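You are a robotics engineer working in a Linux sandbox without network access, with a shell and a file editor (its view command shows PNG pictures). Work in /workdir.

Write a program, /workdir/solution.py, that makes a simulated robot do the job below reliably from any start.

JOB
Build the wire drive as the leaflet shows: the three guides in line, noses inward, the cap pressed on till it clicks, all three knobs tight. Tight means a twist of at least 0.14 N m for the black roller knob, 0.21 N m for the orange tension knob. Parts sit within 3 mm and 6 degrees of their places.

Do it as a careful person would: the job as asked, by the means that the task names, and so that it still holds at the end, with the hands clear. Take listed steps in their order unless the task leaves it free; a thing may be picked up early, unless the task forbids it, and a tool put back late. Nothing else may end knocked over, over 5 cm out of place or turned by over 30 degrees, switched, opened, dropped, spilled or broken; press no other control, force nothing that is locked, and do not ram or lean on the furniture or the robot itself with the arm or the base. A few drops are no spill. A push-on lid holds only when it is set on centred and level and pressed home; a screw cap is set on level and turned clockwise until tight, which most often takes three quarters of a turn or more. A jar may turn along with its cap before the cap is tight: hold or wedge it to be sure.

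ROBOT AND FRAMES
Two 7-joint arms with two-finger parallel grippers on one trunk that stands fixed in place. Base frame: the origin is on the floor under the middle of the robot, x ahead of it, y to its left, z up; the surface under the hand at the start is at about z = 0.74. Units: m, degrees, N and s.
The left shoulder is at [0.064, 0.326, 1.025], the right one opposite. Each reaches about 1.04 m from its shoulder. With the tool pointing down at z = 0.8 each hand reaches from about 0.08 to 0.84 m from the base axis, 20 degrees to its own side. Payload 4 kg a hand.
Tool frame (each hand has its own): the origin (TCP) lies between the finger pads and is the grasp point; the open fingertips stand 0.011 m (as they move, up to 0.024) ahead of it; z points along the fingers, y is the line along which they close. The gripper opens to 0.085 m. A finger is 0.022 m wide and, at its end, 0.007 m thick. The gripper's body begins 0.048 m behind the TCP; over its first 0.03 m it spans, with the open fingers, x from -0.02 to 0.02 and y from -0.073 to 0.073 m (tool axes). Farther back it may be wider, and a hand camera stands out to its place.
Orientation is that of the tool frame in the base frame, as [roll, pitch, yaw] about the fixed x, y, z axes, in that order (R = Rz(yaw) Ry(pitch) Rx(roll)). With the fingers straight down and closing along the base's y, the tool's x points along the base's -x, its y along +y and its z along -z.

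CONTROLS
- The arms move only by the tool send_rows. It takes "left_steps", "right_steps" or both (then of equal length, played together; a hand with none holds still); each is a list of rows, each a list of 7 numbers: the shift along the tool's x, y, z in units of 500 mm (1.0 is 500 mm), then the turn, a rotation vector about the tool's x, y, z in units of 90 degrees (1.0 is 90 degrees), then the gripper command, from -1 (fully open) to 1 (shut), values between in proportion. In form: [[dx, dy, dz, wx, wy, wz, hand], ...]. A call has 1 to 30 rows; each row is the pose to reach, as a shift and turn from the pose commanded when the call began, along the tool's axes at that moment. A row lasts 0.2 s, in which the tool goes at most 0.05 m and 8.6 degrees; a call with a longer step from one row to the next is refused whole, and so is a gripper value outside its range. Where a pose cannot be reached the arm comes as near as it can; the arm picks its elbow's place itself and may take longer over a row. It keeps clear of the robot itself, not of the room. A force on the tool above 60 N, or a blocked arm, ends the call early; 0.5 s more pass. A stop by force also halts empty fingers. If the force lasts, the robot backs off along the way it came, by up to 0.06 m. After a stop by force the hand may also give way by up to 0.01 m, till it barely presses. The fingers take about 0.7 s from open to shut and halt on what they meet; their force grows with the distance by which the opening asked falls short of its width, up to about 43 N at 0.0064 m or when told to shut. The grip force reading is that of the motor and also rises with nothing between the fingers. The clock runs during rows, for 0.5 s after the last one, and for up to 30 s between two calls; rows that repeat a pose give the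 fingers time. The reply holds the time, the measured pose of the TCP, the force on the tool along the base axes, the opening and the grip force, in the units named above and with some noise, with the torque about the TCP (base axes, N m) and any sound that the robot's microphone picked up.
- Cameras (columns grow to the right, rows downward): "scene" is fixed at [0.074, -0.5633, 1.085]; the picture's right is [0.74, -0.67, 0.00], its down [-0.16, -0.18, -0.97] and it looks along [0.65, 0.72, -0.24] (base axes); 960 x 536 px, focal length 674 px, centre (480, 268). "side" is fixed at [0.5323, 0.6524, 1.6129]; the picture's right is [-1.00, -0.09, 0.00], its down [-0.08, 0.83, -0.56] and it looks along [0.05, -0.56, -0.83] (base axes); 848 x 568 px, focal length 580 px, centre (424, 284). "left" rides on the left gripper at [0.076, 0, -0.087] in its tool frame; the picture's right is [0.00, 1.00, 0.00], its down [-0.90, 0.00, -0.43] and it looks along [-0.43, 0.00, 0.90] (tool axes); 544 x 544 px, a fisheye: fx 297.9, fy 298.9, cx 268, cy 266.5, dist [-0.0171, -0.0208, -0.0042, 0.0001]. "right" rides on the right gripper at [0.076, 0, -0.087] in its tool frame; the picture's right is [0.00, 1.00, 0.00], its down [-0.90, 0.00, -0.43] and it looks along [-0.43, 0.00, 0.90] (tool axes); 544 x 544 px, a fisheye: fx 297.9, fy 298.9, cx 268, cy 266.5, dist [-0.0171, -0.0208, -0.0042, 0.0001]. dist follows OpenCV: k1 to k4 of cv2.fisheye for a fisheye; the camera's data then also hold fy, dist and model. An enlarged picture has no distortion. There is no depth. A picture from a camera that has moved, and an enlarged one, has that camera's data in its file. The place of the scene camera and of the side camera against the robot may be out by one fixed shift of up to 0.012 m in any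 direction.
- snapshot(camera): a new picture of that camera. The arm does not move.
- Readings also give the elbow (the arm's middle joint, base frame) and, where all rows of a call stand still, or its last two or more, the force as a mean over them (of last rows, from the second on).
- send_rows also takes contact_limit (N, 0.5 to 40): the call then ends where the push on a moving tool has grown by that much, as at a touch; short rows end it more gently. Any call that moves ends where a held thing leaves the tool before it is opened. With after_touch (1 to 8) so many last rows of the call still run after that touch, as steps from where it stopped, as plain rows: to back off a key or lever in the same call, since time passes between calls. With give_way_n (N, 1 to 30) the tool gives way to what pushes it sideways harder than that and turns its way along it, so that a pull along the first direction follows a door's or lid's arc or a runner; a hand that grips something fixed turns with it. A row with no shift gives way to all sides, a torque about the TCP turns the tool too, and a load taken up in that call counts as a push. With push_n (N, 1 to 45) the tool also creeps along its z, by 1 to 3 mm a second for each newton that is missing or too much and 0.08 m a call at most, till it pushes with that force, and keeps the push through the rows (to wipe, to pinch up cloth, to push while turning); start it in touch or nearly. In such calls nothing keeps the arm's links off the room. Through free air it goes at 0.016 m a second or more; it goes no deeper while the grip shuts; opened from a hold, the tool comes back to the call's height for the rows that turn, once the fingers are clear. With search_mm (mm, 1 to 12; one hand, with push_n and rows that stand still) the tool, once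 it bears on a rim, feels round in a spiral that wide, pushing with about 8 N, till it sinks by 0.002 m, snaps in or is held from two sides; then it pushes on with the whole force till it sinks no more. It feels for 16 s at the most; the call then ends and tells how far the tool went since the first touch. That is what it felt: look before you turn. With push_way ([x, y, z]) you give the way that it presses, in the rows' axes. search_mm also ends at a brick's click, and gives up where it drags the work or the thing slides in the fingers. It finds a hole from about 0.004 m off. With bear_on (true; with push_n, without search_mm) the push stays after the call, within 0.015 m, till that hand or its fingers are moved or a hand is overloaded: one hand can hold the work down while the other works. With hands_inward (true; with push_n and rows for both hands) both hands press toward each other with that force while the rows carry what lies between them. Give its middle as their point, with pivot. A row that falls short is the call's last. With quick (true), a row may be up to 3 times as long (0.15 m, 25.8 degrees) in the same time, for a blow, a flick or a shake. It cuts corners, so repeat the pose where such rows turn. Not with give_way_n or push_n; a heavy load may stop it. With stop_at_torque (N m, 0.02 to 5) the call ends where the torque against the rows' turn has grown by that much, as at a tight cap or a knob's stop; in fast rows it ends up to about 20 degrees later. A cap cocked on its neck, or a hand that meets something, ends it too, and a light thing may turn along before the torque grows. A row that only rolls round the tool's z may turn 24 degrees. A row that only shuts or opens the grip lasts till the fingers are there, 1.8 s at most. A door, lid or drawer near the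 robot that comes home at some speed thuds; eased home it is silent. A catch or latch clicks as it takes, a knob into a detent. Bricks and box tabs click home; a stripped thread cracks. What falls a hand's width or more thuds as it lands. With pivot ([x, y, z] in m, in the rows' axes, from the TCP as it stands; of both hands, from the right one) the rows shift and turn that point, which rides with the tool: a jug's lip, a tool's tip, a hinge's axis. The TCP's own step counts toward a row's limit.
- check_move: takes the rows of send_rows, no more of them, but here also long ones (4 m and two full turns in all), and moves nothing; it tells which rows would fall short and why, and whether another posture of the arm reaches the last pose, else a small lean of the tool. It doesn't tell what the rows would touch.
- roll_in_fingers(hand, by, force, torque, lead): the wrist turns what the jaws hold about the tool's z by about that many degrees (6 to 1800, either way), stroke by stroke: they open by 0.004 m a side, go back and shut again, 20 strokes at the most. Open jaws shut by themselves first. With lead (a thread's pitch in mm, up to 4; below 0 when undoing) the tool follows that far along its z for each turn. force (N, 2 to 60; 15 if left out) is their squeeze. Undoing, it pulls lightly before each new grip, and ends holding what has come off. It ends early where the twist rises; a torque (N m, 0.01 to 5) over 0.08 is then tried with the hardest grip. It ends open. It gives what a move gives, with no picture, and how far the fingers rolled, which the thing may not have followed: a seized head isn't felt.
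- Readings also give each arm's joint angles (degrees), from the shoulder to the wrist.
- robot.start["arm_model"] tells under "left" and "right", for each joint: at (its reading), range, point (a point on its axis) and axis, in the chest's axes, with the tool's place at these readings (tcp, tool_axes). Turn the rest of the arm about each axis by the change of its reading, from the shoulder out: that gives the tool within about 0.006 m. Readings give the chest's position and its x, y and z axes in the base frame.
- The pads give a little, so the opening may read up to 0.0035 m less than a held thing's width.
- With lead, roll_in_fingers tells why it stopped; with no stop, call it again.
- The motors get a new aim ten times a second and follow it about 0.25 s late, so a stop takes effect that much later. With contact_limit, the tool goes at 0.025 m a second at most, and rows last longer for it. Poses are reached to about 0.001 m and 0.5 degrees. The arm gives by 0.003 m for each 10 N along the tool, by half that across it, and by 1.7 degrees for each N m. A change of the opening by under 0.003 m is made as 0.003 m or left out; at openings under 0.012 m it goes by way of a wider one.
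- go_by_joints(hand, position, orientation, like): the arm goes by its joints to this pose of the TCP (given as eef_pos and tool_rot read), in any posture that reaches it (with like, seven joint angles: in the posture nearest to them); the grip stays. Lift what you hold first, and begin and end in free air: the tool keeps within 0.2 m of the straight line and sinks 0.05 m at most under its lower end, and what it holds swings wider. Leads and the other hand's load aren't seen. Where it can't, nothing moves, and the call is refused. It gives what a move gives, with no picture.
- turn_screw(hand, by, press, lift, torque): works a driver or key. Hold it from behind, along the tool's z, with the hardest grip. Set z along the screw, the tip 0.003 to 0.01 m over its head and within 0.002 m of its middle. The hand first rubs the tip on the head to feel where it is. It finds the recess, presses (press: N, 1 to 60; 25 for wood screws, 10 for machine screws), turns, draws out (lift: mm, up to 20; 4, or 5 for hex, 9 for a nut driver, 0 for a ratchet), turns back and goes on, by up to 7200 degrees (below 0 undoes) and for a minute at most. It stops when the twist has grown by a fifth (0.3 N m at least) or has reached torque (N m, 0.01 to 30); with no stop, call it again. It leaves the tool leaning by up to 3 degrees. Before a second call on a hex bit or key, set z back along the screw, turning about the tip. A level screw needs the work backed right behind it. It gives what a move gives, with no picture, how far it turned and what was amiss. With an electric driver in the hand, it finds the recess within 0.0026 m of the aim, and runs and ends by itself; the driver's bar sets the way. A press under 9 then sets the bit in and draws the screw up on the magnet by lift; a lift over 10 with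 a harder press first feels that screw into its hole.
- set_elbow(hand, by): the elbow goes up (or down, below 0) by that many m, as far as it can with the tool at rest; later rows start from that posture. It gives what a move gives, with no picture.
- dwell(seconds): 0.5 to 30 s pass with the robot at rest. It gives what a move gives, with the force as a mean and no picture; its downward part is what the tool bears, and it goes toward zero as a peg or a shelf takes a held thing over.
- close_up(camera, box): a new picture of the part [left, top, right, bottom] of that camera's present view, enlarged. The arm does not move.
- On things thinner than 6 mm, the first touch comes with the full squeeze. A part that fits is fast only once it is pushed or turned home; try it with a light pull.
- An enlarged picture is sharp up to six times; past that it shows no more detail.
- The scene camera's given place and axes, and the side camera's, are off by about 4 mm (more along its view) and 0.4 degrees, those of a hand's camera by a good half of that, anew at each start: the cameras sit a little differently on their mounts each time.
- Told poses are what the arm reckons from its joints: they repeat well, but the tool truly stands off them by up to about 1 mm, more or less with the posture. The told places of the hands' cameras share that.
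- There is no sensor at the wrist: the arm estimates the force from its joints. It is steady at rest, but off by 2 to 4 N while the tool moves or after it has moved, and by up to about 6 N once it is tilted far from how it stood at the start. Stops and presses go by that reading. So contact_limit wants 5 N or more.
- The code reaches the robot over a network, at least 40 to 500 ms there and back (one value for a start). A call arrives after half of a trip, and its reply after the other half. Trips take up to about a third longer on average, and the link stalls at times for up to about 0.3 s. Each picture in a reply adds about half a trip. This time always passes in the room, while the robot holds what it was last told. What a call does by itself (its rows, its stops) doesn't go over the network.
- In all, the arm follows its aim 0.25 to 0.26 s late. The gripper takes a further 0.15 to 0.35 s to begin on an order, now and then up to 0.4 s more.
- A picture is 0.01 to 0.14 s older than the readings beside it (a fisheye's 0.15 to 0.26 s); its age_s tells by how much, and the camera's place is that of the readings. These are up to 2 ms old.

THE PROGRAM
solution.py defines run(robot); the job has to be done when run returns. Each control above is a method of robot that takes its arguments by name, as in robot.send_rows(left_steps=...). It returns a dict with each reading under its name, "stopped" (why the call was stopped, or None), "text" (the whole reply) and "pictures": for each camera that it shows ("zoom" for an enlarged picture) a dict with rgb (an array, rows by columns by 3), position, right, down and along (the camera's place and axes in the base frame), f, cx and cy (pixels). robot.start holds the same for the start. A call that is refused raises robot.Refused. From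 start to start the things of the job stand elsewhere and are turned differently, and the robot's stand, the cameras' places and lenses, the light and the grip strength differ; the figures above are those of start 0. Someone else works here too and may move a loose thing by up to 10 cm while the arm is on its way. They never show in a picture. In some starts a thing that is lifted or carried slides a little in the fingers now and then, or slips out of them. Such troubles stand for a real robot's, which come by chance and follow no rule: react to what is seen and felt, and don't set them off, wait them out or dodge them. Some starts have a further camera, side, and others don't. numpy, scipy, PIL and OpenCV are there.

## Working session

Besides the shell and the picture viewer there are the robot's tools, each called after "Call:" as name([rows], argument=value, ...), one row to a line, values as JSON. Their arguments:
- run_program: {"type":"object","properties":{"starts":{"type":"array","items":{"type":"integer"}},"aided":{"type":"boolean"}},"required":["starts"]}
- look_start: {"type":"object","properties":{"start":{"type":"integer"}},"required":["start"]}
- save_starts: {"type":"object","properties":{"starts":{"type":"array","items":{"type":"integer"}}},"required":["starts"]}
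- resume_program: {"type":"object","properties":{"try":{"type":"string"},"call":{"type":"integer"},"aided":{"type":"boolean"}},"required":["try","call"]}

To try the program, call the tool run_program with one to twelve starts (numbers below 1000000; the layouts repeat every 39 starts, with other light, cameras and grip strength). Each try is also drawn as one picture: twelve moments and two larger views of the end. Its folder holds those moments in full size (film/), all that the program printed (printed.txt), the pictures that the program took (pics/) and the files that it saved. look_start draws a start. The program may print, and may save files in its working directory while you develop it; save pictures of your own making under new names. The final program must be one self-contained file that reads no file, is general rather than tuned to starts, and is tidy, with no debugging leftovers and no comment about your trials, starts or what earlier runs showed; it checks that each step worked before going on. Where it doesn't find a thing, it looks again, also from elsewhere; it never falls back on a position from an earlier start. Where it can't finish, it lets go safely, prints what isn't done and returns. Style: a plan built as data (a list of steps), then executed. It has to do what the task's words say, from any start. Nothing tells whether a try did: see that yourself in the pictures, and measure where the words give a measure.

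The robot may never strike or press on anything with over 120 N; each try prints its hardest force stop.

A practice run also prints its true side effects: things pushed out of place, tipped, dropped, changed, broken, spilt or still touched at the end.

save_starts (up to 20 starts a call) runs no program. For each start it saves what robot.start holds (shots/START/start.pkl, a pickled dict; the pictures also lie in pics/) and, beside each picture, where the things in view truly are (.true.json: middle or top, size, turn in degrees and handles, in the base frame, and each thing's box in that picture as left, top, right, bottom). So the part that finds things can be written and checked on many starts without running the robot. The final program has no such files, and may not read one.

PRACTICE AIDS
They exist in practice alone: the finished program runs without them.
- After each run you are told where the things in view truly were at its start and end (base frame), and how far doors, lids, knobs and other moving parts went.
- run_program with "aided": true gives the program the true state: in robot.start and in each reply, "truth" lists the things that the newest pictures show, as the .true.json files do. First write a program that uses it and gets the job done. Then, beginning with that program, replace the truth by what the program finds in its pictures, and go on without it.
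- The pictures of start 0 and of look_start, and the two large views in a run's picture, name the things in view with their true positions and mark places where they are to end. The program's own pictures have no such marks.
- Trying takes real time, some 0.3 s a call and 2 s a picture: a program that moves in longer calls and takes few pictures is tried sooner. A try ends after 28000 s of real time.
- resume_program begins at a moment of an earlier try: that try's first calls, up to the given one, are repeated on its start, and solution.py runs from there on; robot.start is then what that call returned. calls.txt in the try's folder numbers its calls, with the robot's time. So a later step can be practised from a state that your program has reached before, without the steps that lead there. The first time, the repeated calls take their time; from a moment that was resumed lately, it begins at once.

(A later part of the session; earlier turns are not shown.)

Call:
run_program(starts=[117,118,119,120,121,122,123,124,125,126,127,128], aided=true)

```text
start 117: the program ran to its end; ended at 2186 s after 926 calls; force stops 0; side effects: wf outlet was dropped, not set down; wf press1 was dropped, not set down; wf roll1 was dropped, not set down; wf gear1 was dropped, not set down; picture: runs/022_start117/film.png
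truly, at the start (base frame, m): wire drive base middle [0.666, -0.014, 0.798], turned -94.0 degrees; brass pinion middle [0.51, 0.032, 0.745], turned -146.0 degrees; white centre guide middle [0.775, 0.318, 0.755], turned 168.0 degrees; black drive gear middle [0.541, 0.387, 0.751], turned 64.0 degrees; grooved feed roller middle [0.693, 0.195, 0.746], turned -167.0 degrees; geared pressure roller middle [0.526, -0.102, 0.751], turned 46.0 degrees; black drive gear middle [0.795, 0.183, 0.751], turned 169.0 degrees; grooved feed roller middle [0.893, 0.296, 0.746], turned 134.0 degrees; geared pressure roller middle [0.84, -0.114, 0.751], turned -112.0 degrees; blue inlet guide middle [0.501, 0.085, 0.756], turned 29.0 degrees; brass outlet guide middle [0.452, 0.14, 0.756], turned 155.0 degrees; red pressure bridge middle [0.603, 0.158, 0.75], turned 50.0 degrees; yellow shaft cap middle [0.728, 0.335, 0.748], turned -28.0 degrees; black roller knob middle [0.558, 0.271, 0.751], turned 37.0 degrees; black roller knob middle [0.695, 0.464, 0.751], turned 161.0 degrees; orange tension knob middle [0.522, -0.233, 0.757], turned -10.0 degrees
truly, at the end (base frame, m): wire drive base middle [0.667, -0.014, 0.798], turned -94.0 degrees; brass pinion middle [0.629, -0.011, 0.823], turned -146.0 degrees; white centre guide middle [0.664, -0.014, 0.833], turned 85.0 degrees; black drive gear middle [0.647, 0.018, 0.829], turned 67.0 degrees; grooved feed roller middle [0.646, 0.018, 0.834], turned -151.0 degrees; geared pressure roller middle [0.687, 0.015, 0.829], turned 86.0 degrees; black drive gear middle [0.642, -0.042, 0.829], turned 157.0 degrees; grooved feed roller middle [0.642, -0.042, 0.834], turned -104.0 degrees; geared pressure roller middle [0.681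, -0.045, 0.829], turned 58.0 degrees; blue inlet guide middle [0.669, 0.048, 0.834], turned -95.0 degrees; brass outlet guide middle [0.66, -0.077, 0.834], turned 85.0 degrees; red pressure bridge middle [0.701, -0.016, 0.851], turned -95.0 degrees; yellow shaft cap middle [0.628, -0.011, 0.836], turned -83.0 degrees; black roller knob middle [0.642, -0.042, 0.852], turned 130.0 degrees; black roller knob middle [0.647, 0.018, 0.852], turned -48.0 degrees; orange tension knob middle [0.716, -0.018, 0.866], turned 68.0 degrees
[926] The wire drive is built.
real 1785 cpu 189

start 118: the program ran to its end; ended at 2074 s after 1018 calls; force stops 0; side effects: none; picture: runs/022_start118/film.png
truly, at the start (base frame, m): wire drive base middle [0.59, 0.067, 0.798], turned -9.0 degrees; brass pinion middle [0.434, -0.009, 0.745], turned -13.0 degrees; white centre guide middle [0.51, 0.21, 0.755], turned -89.0 degrees; black drive gear middle [0.458, 0.211, 0.751], turned 54.0 degrees; grooved feed roller middle [0.659, 0.434, 0.746], turned 111.0 degrees; geared pressure roller middle [0.627, -0.06, 0.751], turned 49.0 degrees; black drive gear middle [0.8, 0.476, 0.751], turned -143.0 degrees; grooved feed roller middle [0.482, 0.408, 0.746], turned 145.0 degrees; geared pressure roller middle [0.648, -0.2, 0.751], turned -164.0 degrees; blue inlet guide middle [0.484, -0.089, 0.756], turned 118.0 degrees; brass outlet guide middle [0.533, -0.077, 0.756], turned 122.0 degrees; red pressure bridge middle [0.553, -0.183, 0.75], turned -126.0 degrees; yellow shaft cap middle [0.621, 0.569, 0.748], turned 2.0 degrees; black roller knob middle [0.607, 0.256, 0.751], turned -173.0 degrees; black roller knob middle [0.571, 0.185, 0.751], turned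 -81.0 degrees; orange tension knob middle [0.424, -0.115, 0.757], turned 6.0 degrees
truly, at the end (base frame, m): wire drive base middle [0.59, 0.068, 0.798], turned -9.0 degrees; brass pinion middle [0.584, 0.03, 0.823], turned -35.0 degrees; white centre guide middle [0.59, 0.065, 0.833], turned -11.0 degrees; black drive gear middle [0.557, 0.05, 0.829], turned 35.0 degrees; grooved feed roller middle [0.557, 0.05, 0.834], turned 116.0 degrees; geared pressure roller middle [0.622, 0.081, 0.829], turned 135.0 degrees; black drive gear middle [0.616, 0.041, 0.829], turned -144.0 degrees; grooved feed roller middle [0.615, 0.041, 0.834], turned -126.0 degrees; geared pressure roller middle [0.563, 0.09, 0.829], turned -157.0 degrees; blue inlet guide middle [0.527, 0.076, 0.834], turned -9.0 degrees; brass outlet guide middle [0.651, 0.055, 0.834], turned 171.0 degrees; red pressure bridge middle [0.595, 0.101, 0.851], turned -9.0 degrees; yellow shaft cap middle [0.584, 0.03, 0.836], turned -47.0 degrees; black roller knob middle [0.616, 0.041, 0.852], turned -99.0 degrees; black roller knob middle [0.557, 0.05, 0.852], turned -100.0 degrees; orange tension knob middle [0.598, 0.117, 0.866], turned 80.0 degrees
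[1018] The wire drive is built.
real 2405 cpu 524

start 119: the program ran to its end; ended at 2289 s after 1143 calls; force stops 0; side effects: none; picture: runs/022_start119/film.png
truly, at the start (base frame, m): wire drive base middle [0.594, 0.091, 0.798], turned 77.0 degrees; brass pinion middle [0.571, 0.241, 0.745], turned 169.0 degrees; white centre guide middle [0.416, 0.127, 0.755], turned 93.0 degrees; black drive gear middle [0.419, 0.493, 0.751], turned 57.0 degrees; grooved feed roller middle [0.454, 0.408, 0.746], turned -130.0 degrees; geared pressure roller middle [0.605, -0.259, 0.751], turned -75.0 degrees; black drive gear middle [0.545, 0.399, 0.751], turned 53.0 degrees; grooved feed roller middle [0.748, 0.181, 0.746], turned 101.0 degrees; geared pressure roller middle [0.608, -0.074, 0.751], turned 143.0 degrees; blue inlet guide middle [0.603, -0.187, 0.756], turned -68.0 degrees; brass outlet guide middle [0.808, -0.189, 0.756], turned -28.0 degrees; red pressure bridge middle [0.424, 0.047, 0.75], turned -20.0 degrees; yellow shaft cap middle [0.416, 0.266, 0.748], turned -135.0 degrees; black roller knob middle [0.5, 0.479, 0.751], turned 80.0 degrees; black roller knob middle [0.718, 0.529, 0.751], turned 170.0 degrees; orange tension knob middle [0.71, -0.106, 0.757], turned -153.0 degrees
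truly, at the end (base frame, m): wire drive base middle [0.594, 0.091, 0.798], turned 77.0 degrees; brass pinion middle [0.632, 0.082, 0.823], turned 154.0 degrees; white centre guide middle [0.597, 0.09, 0.833], turned 75.0 degrees; black drive gear middle [0.623, 0.115, 0.829], turned 31.0 degrees; grooved feed roller middle [0.623, 0.115, 0.834], turned 147.0 degrees; geared pressure roller middle [0.605, -0.259, 0.751], turned -75.0 degrees; black drive gear middle [0.609, 0.057, 0.829], turned 18.0 degrees; grooved feed roller middle [0.61, 0.057, 0.834], turned 177.0 degrees; geared pressure roller middle [1.046, -0.457, 0.759], turned 48.0 degrees; blue inlet guide middle [0.603, -0.187, 0.756], turned -68.0 degrees; brass outlet guide middle [0.808, -0.189, 0.756], turned -28.0 degrees; red pressure bridge middle [0.424, 0.047, 0.75], turned -20.0 degrees; yellow shaft cap middle [0.631, 0.082, 0.836], turned -149.0 degrees; black roller knob middle [0.623, 0.115, 0.852], turned -141.0 degrees; black roller knob middle [0.609, 0.057, 0.852], turned -53.0 degrees; orange tension knob middle [0.71, -0.106, 0.757], turned -153.0 degrees
[1139] Stopped: the geared pressure roller is not to be seen.
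real 2477 cpu 679

start 120: the program ran to its end; ended at 1841 s after 773 calls; force stops 0; side effects: none; picture: runs/022_start120/film.png
truly, at the start (base frame, m): wire drive base middle [0.526, 0.08, 0.798], turned -28.0 degrees; brass pinion middle [0.712, 0.167, 0.745], turned 113.0 degrees; white centre guide middle [0.708, 0.311, 0.755], turned -71.0 degrees; black drive gear middle [0.529, 0.552, 0.751], turned 27.0 degrees; grooved feed roller middle [0.626, 0.308, 0.746], turned -117.0 degrees; geared pressure roller middle [0.687, -0.011, 0.751], turned -48.0 degrees; black drive gear middle [0.561, 0.237, 0.751], turned 93.0 degrees; grooved feed roller middle [0.692, 0.433, 0.746], turned -12.0 degrees; geared pressure roller middle [0.522, -0.337, 0.751], turned 176.0 degrees; blue inlet guide middle [0.363, -0.203, 0.756], turned 98.0 degrees; brass outlet guide middle [0.544, -0.199, 0.756], turned -123.0 degrees; red pressure bridge middle [0.494, -0.115, 0.75], turned -166.0 degrees; yellow shaft cap middle [0.719, 0.101, 0.748], turned 173.0 degrees; black roller knob middle [0.478, 0.428, 0.751], turned 21.0 degrees; black roller knob middle [0.42, 0.268, 0.751], turned 28.0 degrees; orange tension knob middle [0.401, -0.075, 0.757], turned 67.0 degrees
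truly, at the end (base frame, m): wire drive base middle [0.526, 0.08, 0.798], turned -28.0 degrees; brass pinion middle [0.508, 0.046, 0.823], turned 75.0 degrees; white centre guide middle [0.44, -0.2, 0.747], turned -45.0 degrees; black drive gear middle [0.529, 0.552, 0.751], turned 27.0 degrees; grooved feed roller middle [0.626, 0.308, 0.746], turned -117.0 degrees; geared pressure roller middle [0.687, -0.011, 0.751], turned -48.0 degrees; black drive gear middle [0.561, 0.237, 0.751], turned 93.0 degrees; grooved feed roller middle [0.692, 0.433, 0.746], turned -12.0 degrees; geared pressure roller middle [0.522, -0.337, 0.751], turned 176.0 degrees; blue inlet guide middle [0.363, -0.203, 0.756], turned 98.0 degrees; brass outlet guide middle [0.544, -0.199, 0.756], turned -123.0 degrees; red pressure bridge middle [0.494, -0.115, 0.75], turned -166.0 degrees; yellow shaft cap middle [0.719, 0.101, 0.748], turned 173.0 degrees; black roller knob middle [0.478, 0.428, 0.751], turned 21.0 degrees; black roller knob middle [0.42, 0.268, 0.751], turned 28.0 degrees; orange tension knob middle [0.401, -0.075, 0.757], turned 67.0 degrees
[766] Stopped: the white centre guide cannot be made to stand.
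real 1981 cpu 450

start 121: the program ran to its end; ended at 2358 s after 1149 calls; force stops 0; side effects: none; picture: runs/022_start121/film.png
truly, at the start (base frame, m): wire drive base middle [0.648, -0.066, 0.798], turned -177.0 degrees; brass pinion middle [0.428, -0.046, 0.745], turned 59.0 degrees; white centre guide middle [0.418, 0.219, 0.755], turned -138.0 degrees; black drive gear middle [0.696, 0.218, 0.751], turned -144.0 degrees; grooved feed roller middle [0.518, 0.26, 0.746], turned -75.0 degrees; geared pressure roller middle [0.419, -0.314, 0.751], turned -141.0 degrees; black drive gear middle [0.549, 0.378, 0.751], turned 28.0 degrees; grooved feed roller middle [0.613, 0.165, 0.746], turned -85.0 degrees; geared pressure roller middle [0.505, -0.119, 0.751], turned 93.0 degrees; blue inlet guide middle [0.655, -0.285, 0.756], turned 28.0 degrees; brass outlet guide middle [0.53, -0.214, 0.756], turned 33.0 degrees; red pressure bridge middle [0.526, -0.356, 0.75], turned 64.0 degrees; yellow shaft cap middle [0.385, 0.367, 0.748], turned -152.0 degrees; black roller knob middle [0.447, 0.288, 0.751], turned -147.0 degrees; black roller knob middle [0.71, 0.353, 0.751], turned 101.0 degrees; orange tension knob middle [0.588, -0.203, 0.757], turned 92.0 degrees
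truly, at the end (base frame, m): wire drive base middle [0.648, -0.066, 0.798], turned -177.0 degrees; brass pinion middle [0.646, -0.028, 0.823], turned 80.0 degrees; white centre guide middle [0.648, -0.064, 0.833], turned -180.0 degrees; black drive gear middle [0.677, -0.042, 0.829], turned 102.0 degrees; grooved feed roller middle [0.617, -0.045, 0.834], turned -172.0 degrees; geared pressure roller middle [0.619, -0.084, 0.829], turned -150.0 degrees; black drive gear middle [0.617, -0.045, 0.829], turned -69.0 degrees; grooved feed roller middle [0.676, -0.042, 0.834], turned 46.0 degrees; geared pressure roller middle [0.679, -0.082, 0.829], turned 30.0 degrees; blue inlet guide middle [0.71, -0.061, 0.834], turned -178.0 degrees; brass outlet guide middle [0.586, -0.066, 0.834], turned 3.0 degrees; red pressure bridge middle [0.649, -0.101, 0.851], turned -177.0 degrees; yellow shaft cap middle [0.646, -0.028, 0.836], turned 167.0 degrees; black roller knob middle [0.677, -0.042, 0.852], turned -133.0 degrees; black roller knob middle [0.617, -0.045, 0.852], turned 138.0 degrees; orange tension knob middle [0.65, -0.115, 0.866], turned -124.0 degrees
[1149] The wire drive is built.
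real 2379 cpu 422

start 122: the program ran to its end; ended at 2012 s after 953 calls; force stops 0; side effects: wf inlet on the floor; picture: runs/022_start122/film.png
truly, at the start (base frame, m): wire drive base middle [0.598, 0.136, 0.798], turned 93.0 degrees; brass pinion middle [0.548, 0.454, 0.745], turned 173.0 degrees; white centre guide middle [0.597, 0.541, 0.755], turned 143.0 degrees; black drive gear middle [0.471, 0.151, 0.751], turned 126.0 degrees; grooved feed roller middle [0.433, 0.429, 0.746], turned 13.0 degrees; geared pressure roller middle [0.376, -0.165, 0.751], turned -171.0 degrees; black drive gear middle [0.502, 0.371, 0.751], turned -88.0 degrees; grooved feed roller middle [0.606, 0.341, 0.746], turned -175.0 degrees; geared pressure roller middle [0.544, -0.026, 0.751], turned 68.0 degrees; blue inlet guide middle [0.442, 0.043, 0.756], turned -17.0 degrees; brass outlet guide middle [0.4, 0.158, 0.756], turned 121.0 degrees; red pressure bridge middle [0.553, -0.139, 0.75], turned -6.0 degrees; yellow shaft cap middle [0.453, 0.301, 0.748], turned 120.0 degrees; black roller knob middle [0.723, 0.337, 0.751], turned 48.0 degrees; black roller knob middle [0.707, 0.173, 0.751], turned 138.0 degrees; orange tension knob middle [0.403, -0.062, 0.757], turned -163.0 degrees
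truly, at the end (base frame, m): wire drive base middle [0.598, 0.136, 0.798], turned 93.0 degrees; brass pinion middle [0.637, 0.138, 0.823], turned 157.0 degrees; white centre guide middle [0.601, 0.136, 0.833], turned 94.0 degrees; black drive gear middle [0.619, 0.167, 0.829], turned -177.0 degrees; grooved feed roller middle [0.619, 0.166, 0.834], turned -64.0 degrees; geared pressure roller middle [0.579, 0.165, 0.829], turned -177.0 degrees; black drive gear middle [0.622, 0.107, 0.829], turned -96.0 degrees; grooved feed roller middle [0.622, 0.107, 0.834], turned 114.0 degrees; geared pressure roller middle [0.582, 0.105, 0.829], turned 3.0 degrees; blue inlet guide middle [-0.116, 0.474, 0.009], turned 66.0 degrees; brass outlet guide middle [0.4, 0.158, 0.756], turned 121.0 degrees; red pressure bridge middle [0.553, -0.139, 0.75], turned -6.0 degrees; yellow shaft cap middle [0.636, 0.138, 0.836], turned 103.0 degrees; black roller knob middle [0.622, 0.107, 0.852], turned -132.0 degrees; black roller knob middle [0.619, 0.167, 0.852], turned 3.0 degrees; orange tension knob middle [0.403, -0.062, 0.757], turned -163.0 degrees
[948] Stopped: the blue inlet guide is not to be seen.
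real 1894 cpu 300

start 123: the program ran to its end; ended at 1732 s after 752 calls; force stops 0; side effects: wf outlet was dropped, not set down; wf bridge was dropped, not set down; wf gear1 was dropped, not set down; wf gear0 was dropped, not set down; picture: runs/022_start123/film.png
truly, at the start (base frame, m): wire drive base middle [0.645, 0.135, 0.798], turned 13.0 degrees; brass pinion middle [0.433, 0.382, 0.745], turned 2.0 degrees; white centre guide middle [0.688, 0.532, 0.755], turned 43.0 degrees; black drive gear middle [0.677, 0.428, 0.751], turned -125.0 degrees; grooved feed roller middle [0.516, 0.47, 0.746], turned -134.0 degrees; geared pressure roller middle [0.39, 0.049, 0.751], turned -95.0 degrees; black drive gear middle [0.455, 0.276, 0.751], turned -106.0 degrees; grooved feed roller middle [0.742, 0.603, 0.746], turned 81.0 degrees; geared pressure roller middle [0.547, -0.157, 0.751], turned -165.0 degrees; blue inlet guide middle [0.465, -0.089, 0.756], turned 64.0 degrees; brass outlet guide middle [0.529, -0.236, 0.756], turned 113.0 degrees; red pressure bridge middle [0.385, 0.175, 0.75], turned 4.0 degrees; yellow shaft cap middle [0.563, 0.336, 0.748], turned 95.0 degrees; black roller knob middle [0.636, 0.362, 0.751], turned -168.0 degrees; black roller knob middle [0.637, 0.271, 0.751], turned -138.0 degrees; orange tension knob middle [0.392, -0.09, 0.757], turned 158.0 degrees
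truly, at the end (base frame, m): wire drive base middle [0.645, 0.134, 0.798], turned 13.0 degrees; brass pinion middle [0.654, 0.097, 0.823], turned -40.0 degrees; white centre guide middle [0.646, 0.132, 0.833], turned 15.0 degrees; black drive gear middle [0.621, 0.106, 0.829], turned -150.0 degrees; grooved feed roller middle [0.621, 0.106, 0.834], turned -171.0 degrees; geared pressure roller middle [0.671, 0.158, 0.829], turned -140.0 degrees; black drive gear middle [0.68, 0.119, 0.829], turned -123.0 degrees; grooved feed roller middle [0.68, 0.119, 0.834], turned 54.0 degrees; geared pressure roller middle [0.612, 0.145, 0.829], turned -149.0 degrees; blue inlet guide middle [0.585, 0.118, 0.834], turned 12.0 degrees; brass outlet guide middle [0.707, 0.145, 0.834], turned -167.0 degrees; red pressure bridge middle [0.637, 0.168, 0.851], turned 13.0 degrees; yellow shaft cap middle [0.654, 0.097, 0.837], turned 78.0 degrees; black roller knob middle [0.621, 0.106, 0.852], turned -121.0 degrees; black roller knob middle [0.679, 0.119, 0.852], turned 20.0 degrees; orange tension knob middle [0.634, 0.183, 0.866], turned -114.0 degrees
[752] The wire drive is built.
real 1584 cpu 176

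start 124: the program ran to its end; ended at 1567 s after 751 calls; force stops 0; side effects: none; picture: runs/022_start124/film.png
truly, at the start (base frame, m): wire drive base middle [0.453, -0.026, 0.798], turned -128.0 degrees; brass pinion middle [0.343, 0.426, 0.745], turned -109.0 degrees; white centre guide middle [0.374, 0.235, 0.755], turned 34.0 degrees; black drive gear middle [0.434, 0.151, 0.751], turned 98.0 degrees; grooved feed roller middle [0.657, 0.144, 0.746], turned 115.0 degrees; geared pressure roller middle [0.395, -0.402, 0.751], turned -78.0 degrees; black drive gear middle [0.418, 0.323, 0.751], turned -8.0 degrees; grooved feed roller middle [0.665, 0.033, 0.746], turned 84.0 degrees; geared pressure roller middle [0.651, -0.038, 0.751], turned -22.0 degrees; blue inlet guide middle [0.311, -0.248, 0.756], turned -178.0 degrees; brass outlet guide middle [0.425, -0.31, 0.756], turned -117.0 degrees; red pressure bridge middle [0.527, -0.375, 0.75], turned 146.0 degrees; yellow shaft cap middle [0.7, 0.24, 0.748], turned 160.0 degrees; black roller knob middle [0.536, 0.34, 0.751], turned 29.0 degrees; black roller knob middle [0.601, 0.33, 0.751], turned -158.0 degrees; orange tension knob middle [0.639, -0.244, 0.757], turned -110.0 degrees
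truly, at the end (base frame, m): wire drive base middle [0.453, -0.026, 0.798], turned -128.0 degrees; brass pinion middle [0.422, -0.002, 0.823], turned -180.0 degrees; white centre guide middle [0.451, -0.024, 0.833], turned 52.0 degrees; black drive gear middle [0.454, 0.012, 0.829], turned 88.0 degrees; grooved feed roller middle [0.454, 0.012, 0.834], turned 107.0 degrees; geared pressure roller middle [0.449, -0.06, 0.829], turned -20.0 degrees; black drive gear middle [0.417, -0.036, 0.829], turned -47.0 degrees; grooved feed roller middle [0.417, -0.036, 0.834], turned 36.0 degrees; geared pressure roller middle [0.485, -0.012, 0.829], turned 52.0 degrees; blue inlet guide middle [0.489, 0.025, 0.834], turned -128.0 degrees; brass outlet guide middle [0.413, -0.074, 0.834], turned 52.0 degrees; red pressure bridge middle [0.48, -0.047, 0.851], turned -128.0 degrees; yellow shaft cap middle [0.423, -0.002, 0.837], turned 122.0 degrees; black roller knob middle [0.417, -0.036, 0.852], turned 142.0 degrees; black roller knob middle [0.453, 0.012, 0.852], turned 97.0 degrees; orange tension knob middle [0.492, -0.056, 0.866], turned -108.0 degrees
[751] The wire drive is built.
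real 1385 cpu 155

start 125: the program ran to its end; ended at 1887 s after 852 calls; force stops 0; side effects: none; picture: runs/022_start125/film.png
truly, at the start (base frame, m): wire drive base middle [0.566, 0.041, 0.798], turned 158.0 degrees; brass pinion middle [0.483, 0.388, 0.745], turned -148.0 degrees; white centre guide middle [0.438, 0.293, 0.755], turned -1.0 degrees; black drive gear middle [0.734, 0.149, 0.751], turned -164.0 degrees; grooved feed roller middle [0.634, 0.469, 0.746], turned -117.0 degrees; geared pressure roller middle [0.509, -0.102, 0.751], turned -68.0 degrees; black drive gear middle [0.714, 0.366, 0.751], turned -52.0 degrees; grooved feed roller middle [0.648, 0.218, 0.746], turned 34.0 degrees; geared pressure roller middle [0.573, -0.205, 0.751], turned 86.0 degrees; blue inlet guide middle [0.514, -0.32, 0.756], turned -45.0 degrees; brass outlet guide middle [0.714, -0.203, 0.756], turned 83.0 degrees; red pressure bridge middle [0.726, 0.066, 0.75], turned -87.0 degrees; yellow shaft cap middle [0.819, 0.422, 0.748], turned 8.0 degrees; black roller knob middle [0.491, 0.439, 0.751], turned -96.0 degrees; black roller knob middle [0.841, 0.32, 0.751], turned -37.0 degrees; orange tension knob middle [0.717, -0.073, 0.757], turned 48.0 degrees
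truly, at the end (base frame, m): wire drive base middle [0.566, 0.041, 0.798], turned 158.0 degrees; brass pinion middle [0.581, 0.076, 0.823], turned 158.0 degrees; white centre guide middle [0.567, 0.043, 0.833], turned -22.0 degrees; black drive gear middle [0.546, 0.073, 0.829], turned -85.0 degrees; grooved feed roller middle [0.603, 0.051, 0.834], turned 122.0 degrees; geared pressure roller middle [0.587, 0.013, 0.829], turned -139.0 degrees; black drive gear middle [0.602, 0.05, 0.829], turned -85.0 degrees; grooved feed roller middle [0.547, 0.073, 0.834], turned -16.0 degrees; geared pressure roller middle [0.532, 0.036, 0.829], turned -112.0 degrees; blue inlet guide middle [0.625, 0.02, 0.834], turned 158.0 degrees; brass outlet guide middle [0.509, 0.066, 0.834], turned -22.0 degrees; red pressure bridge middle [0.553, 0.01, 0.851], turned 158.0 degrees; yellow shaft cap middle [0.58, 0.076, 0.837], turned -25.0 degrees; black roller knob middle [0.602, 0.05, 0.852], turned 75.0 degrees; black roller knob middle [0.547, 0.073, 0.852], turned -20.0 degrees; orange tension knob middle [0.547, -0.005, 0.866], turned 176.0 degrees
[852] The wire drive is built.
real 1617 cpu 189

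start 126: the program ran to its end; ended at 2235 s after 1013 calls; force stops 0; side effects: none; picture: runs/022_start126/film.png
truly, at the start (base frame, m): wire drive base middle [0.628, -0.112, 0.798], turned -85.0 degrees; brass pinion middle [0.627, 0.249, 0.745], turned 174.0 degrees; white centre guide middle [0.578, 0.367, 0.755], turned 28.0 degrees; black drive gear middle [0.639, 0.076, 0.751], turned -85.0 degrees; grooved feed roller middle [0.508, 0.443, 0.746], turned -140.0 degrees; geared pressure roller middle [0.534, 0.04, 0.751], turned -28.0 degrees; black drive gear middle [0.745, 0.527, 0.751], turned -45.0 degrees; grooved feed roller middle [0.517, 0.298, 0.746], turned -80.0 degrees; geared pressure roller middle [0.477, -0.339, 0.751], turned -81.0 degrees; blue inlet guide middle [0.781, -0.194, 0.756], turned 84.0 degrees; brass outlet guide middle [0.547, -0.312, 0.756], turned 30.0 degrees; red pressure bridge middle [0.455, 0.205, 0.75], turned -24.0 degrees; yellow shaft cap middle [0.476, 0.086, 0.748], turned 30.0 degrees; black roller knob middle [0.595, 0.171, 0.751], turned 97.0 degrees; black roller knob middle [0.464, 0.373, 0.751], turned 136.0 degrees; orange tension knob middle [0.636, -0.269, 0.757], turned 46.0 degrees
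truly, at the end (base frame, m): wire drive base middle [0.628, -0.112, 0.798], turned -85.0 degrees; brass pinion middle [0.59, -0.115, 0.823], turned 134.0 degrees; white centre guide middle [0.626, -0.111, 0.833], turned 99.0 degrees; black drive gear middle [0.604, -0.084, 0.829], turned -112.0 degrees; grooved feed roller middle [0.604, -0.084, 0.834], turned 5.0 degrees; geared pressure roller middle [0.643, -0.08, 0.829], turned -121.0 degrees; black drive gear middle [0.609, -0.144, 0.829], turned -58.0 degrees; grooved feed roller middle [0.609, -0.144, 0.834], turned -46.0 degrees; geared pressure roller middle [0.648, -0.14, 0.829], turned -85.0 degrees; blue inlet guide middle [0.62, -0.05, 0.834], turned -85.0 degrees; brass outlet guide middle [0.632, -0.174, 0.834], turned 95.0 degrees; red pressure bridge middle [0.663, -0.108, 0.851], turned -85.0 degrees; yellow shaft cap middle [0.59, -0.115, 0.836], turned 5.0 degrees; black roller knob middle [0.604, -0.084, 0.852], turned -126.0 degrees; black roller knob middle [0.609, -0.143, 0.852], turned -175.0 degrees; orange tension knob middle [0.678, -0.107, 0.866], turned -137.0 degrees
[1011] The wire drive is built.
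real 2086 cpu 325

start 127: the program ran to its end; ended at 1503 s after 684 calls; force stops 0; side effects: none; picture: runs/022_start127/film.png
truly, at the start (base frame, m): wire drive base middle [0.55, 0.089, 0.798], turned 171.0 degrees; brass pinion middle [0.766, 0.174, 0.745], turned -79.0 degrees; white centre guide middle [0.614, 0.472, 0.755], turned -31.0 degrees; black drive gear middle [0.529, 0.342, 0.751], turned -22.0 degrees; grooved feed roller middle [0.54, 0.478, 0.746], turned 158.0 degrees; geared pressure roller middle [0.728, -0.158, 0.751], turned -136.0 degrees; black drive gear middle [0.641, 0.397, 0.751], turned 90.0 degrees; grooved feed roller middle [0.488, 0.233, 0.746], turned -64.0 degrees; geared pressure roller middle [0.755, -0.311, 0.751], turned 92.0 degrees; blue inlet guide middle [0.528, -0.047, 0.756], turned 94.0 degrees; brass outlet guide middle [0.534, -0.119, 0.756], turned 134.0 degrees; red pressure bridge middle [0.558, -0.26, 0.75], turned 31.0 degrees; yellow shaft cap middle [0.609, 0.233, 0.748], turned -145.0 degrees; black roller knob middle [0.684, 0.476, 0.751], turned 128.0 degrees; black roller knob middle [0.726, 0.343, 0.751], turned -53.0 degrees; orange tension knob middle [0.601, -0.074, 0.757], turned -114.0 degrees
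truly, at the end (base frame, m): wire drive base middle [0.55, 0.089, 0.798], turned 171.0 degrees; brass pinion middle [0.556, 0.127, 0.823], turned -99.0 degrees; white centre guide middle [0.459, -0.17, 0.747], turned -45.0 degrees; black drive gear middle [0.529, 0.342, 0.751], turned -22.0 degrees; grooved feed roller middle [0.54, 0.478, 0.746], turned 158.0 degrees; geared pressure roller middle [0.728, -0.158, 0.751], turned -136.0 degrees; black drive gear middle [0.641, 0.397, 0.751], turned 90.0 degrees; grooved feed roller middle [0.488, 0.233, 0.746], turned -64.0 degrees; geared pressure roller middle [0.755, -0.311, 0.751], turned 92.0 degrees; blue inlet guide middle [0.528, -0.047, 0.756], turned 94.0 degrees; brass outlet guide middle [0.534, -0.119, 0.756], turned 134.0 degrees; red pressure bridge middle [0.558, -0.26, 0.75], turned 31.0 degrees; yellow shaft cap middle [0.609, 0.233, 0.748], turned -145.0 degrees; black roller knob middle [0.684, 0.476, 0.751], turned 128.0 degrees; black roller knob middle [0.726, 0.343, 0.751], turned -53.0 degrees; orange tension knob middle [0.601, -0.074, 0.757], turned -114.0 degrees
[678] Stopped: the white centre guide cannot be made to stand.
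real 1957 cpu 460

start 128: the program ran to its end; ended at 1943 s after 1031 calls; force stops 0; side effects: none; picture: runs/022_start128/film.png
truly, at the start (base frame, m): wire drive base middle [0.593, 0.047, 0.798], turned -81.0 degrees; brass pinion middle [0.443, 0.025, 0.745], turned -93.0 degrees; white centre guide middle [0.608, 0.5, 0.755], turned 133.0 degrees; black drive gear middle [0.471, -0.037, 0.751], turned -2.0 degrees; grooved feed roller middle [0.464, 0.279, 0.746], turned -4.0 degrees; geared pressure roller middle [0.743, -0.305, 0.751], turned 104.0 degrees; black drive gear middle [0.683, 0.519, 0.751], turned 137.0 degrees; grooved feed roller middle [0.527, 0.338, 0.746], turned -89.0 degrees; geared pressure roller middle [0.439, -0.125, 0.751], turned 78.0 degrees; blue inlet guide middle [0.636, -0.303, 0.756], turned 62.0 degrees; brass outlet guide middle [0.703, -0.064, 0.756], turned 86.0 degrees; red pressure bridge middle [0.64, -0.162, 0.75], turned -104.0 degrees; yellow shaft cap middle [0.575, 0.379, 0.748], turned -79.0 degrees; black roller knob middle [0.464, 0.206, 0.751], turned -28.0 degrees; black roller knob middle [0.699, 0.303, 0.751], turned 89.0 degrees; orange tension knob middle [0.457, -0.327, 0.757], turned -138.0 degrees
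truly, at the end (base frame, m): wire drive base middle [0.593, 0.047, 0.798], turned -81.0 degrees; brass pinion middle [0.555, 0.041, 0.823], turned -108.0 degrees; white centre guide middle [0.591, 0.047, 0.833], turned 98.0 degrees; black drive gear middle [0.575, 0.014, 0.829], turned 44.0 degrees; grooved feed roller middle [0.575, 0.014, 0.834], turned -27.0 degrees; geared pressure roller middle [0.606, 0.079, 0.829], turned -126.0 degrees; black drive gear middle [0.567, 0.073, 0.829], turned 90.0 degrees; grooved feed roller middle [0.567, 0.073, 0.834], turned 100.0 degrees; geared pressure roller middle [0.615, 0.02, 0.829], turned 180.0 degrees; blue inlet guide middle [0.581, 0.109, 0.834], turned -82.0 degrees; brass outlet guide middle [0.6, -0.016, 0.834], turned 99.0 degrees; red pressure bridge middle [0.626, 0.052, 0.851], turned -82.0 degrees; yellow shaft cap middle [0.555, 0.041, 0.837], turned -110.0 degrees; black roller knob middle [0.575, 0.014, 0.852], turned 98.0 degrees; black roller knob middle [0.566, 0.073, 0.852], turned 54.0 degrees; orange tension knob middle [0.642, 0.054, 0.866], turned -110.0 degrees
[1031] The wire drive is built.
real 2087 cpu 339
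```

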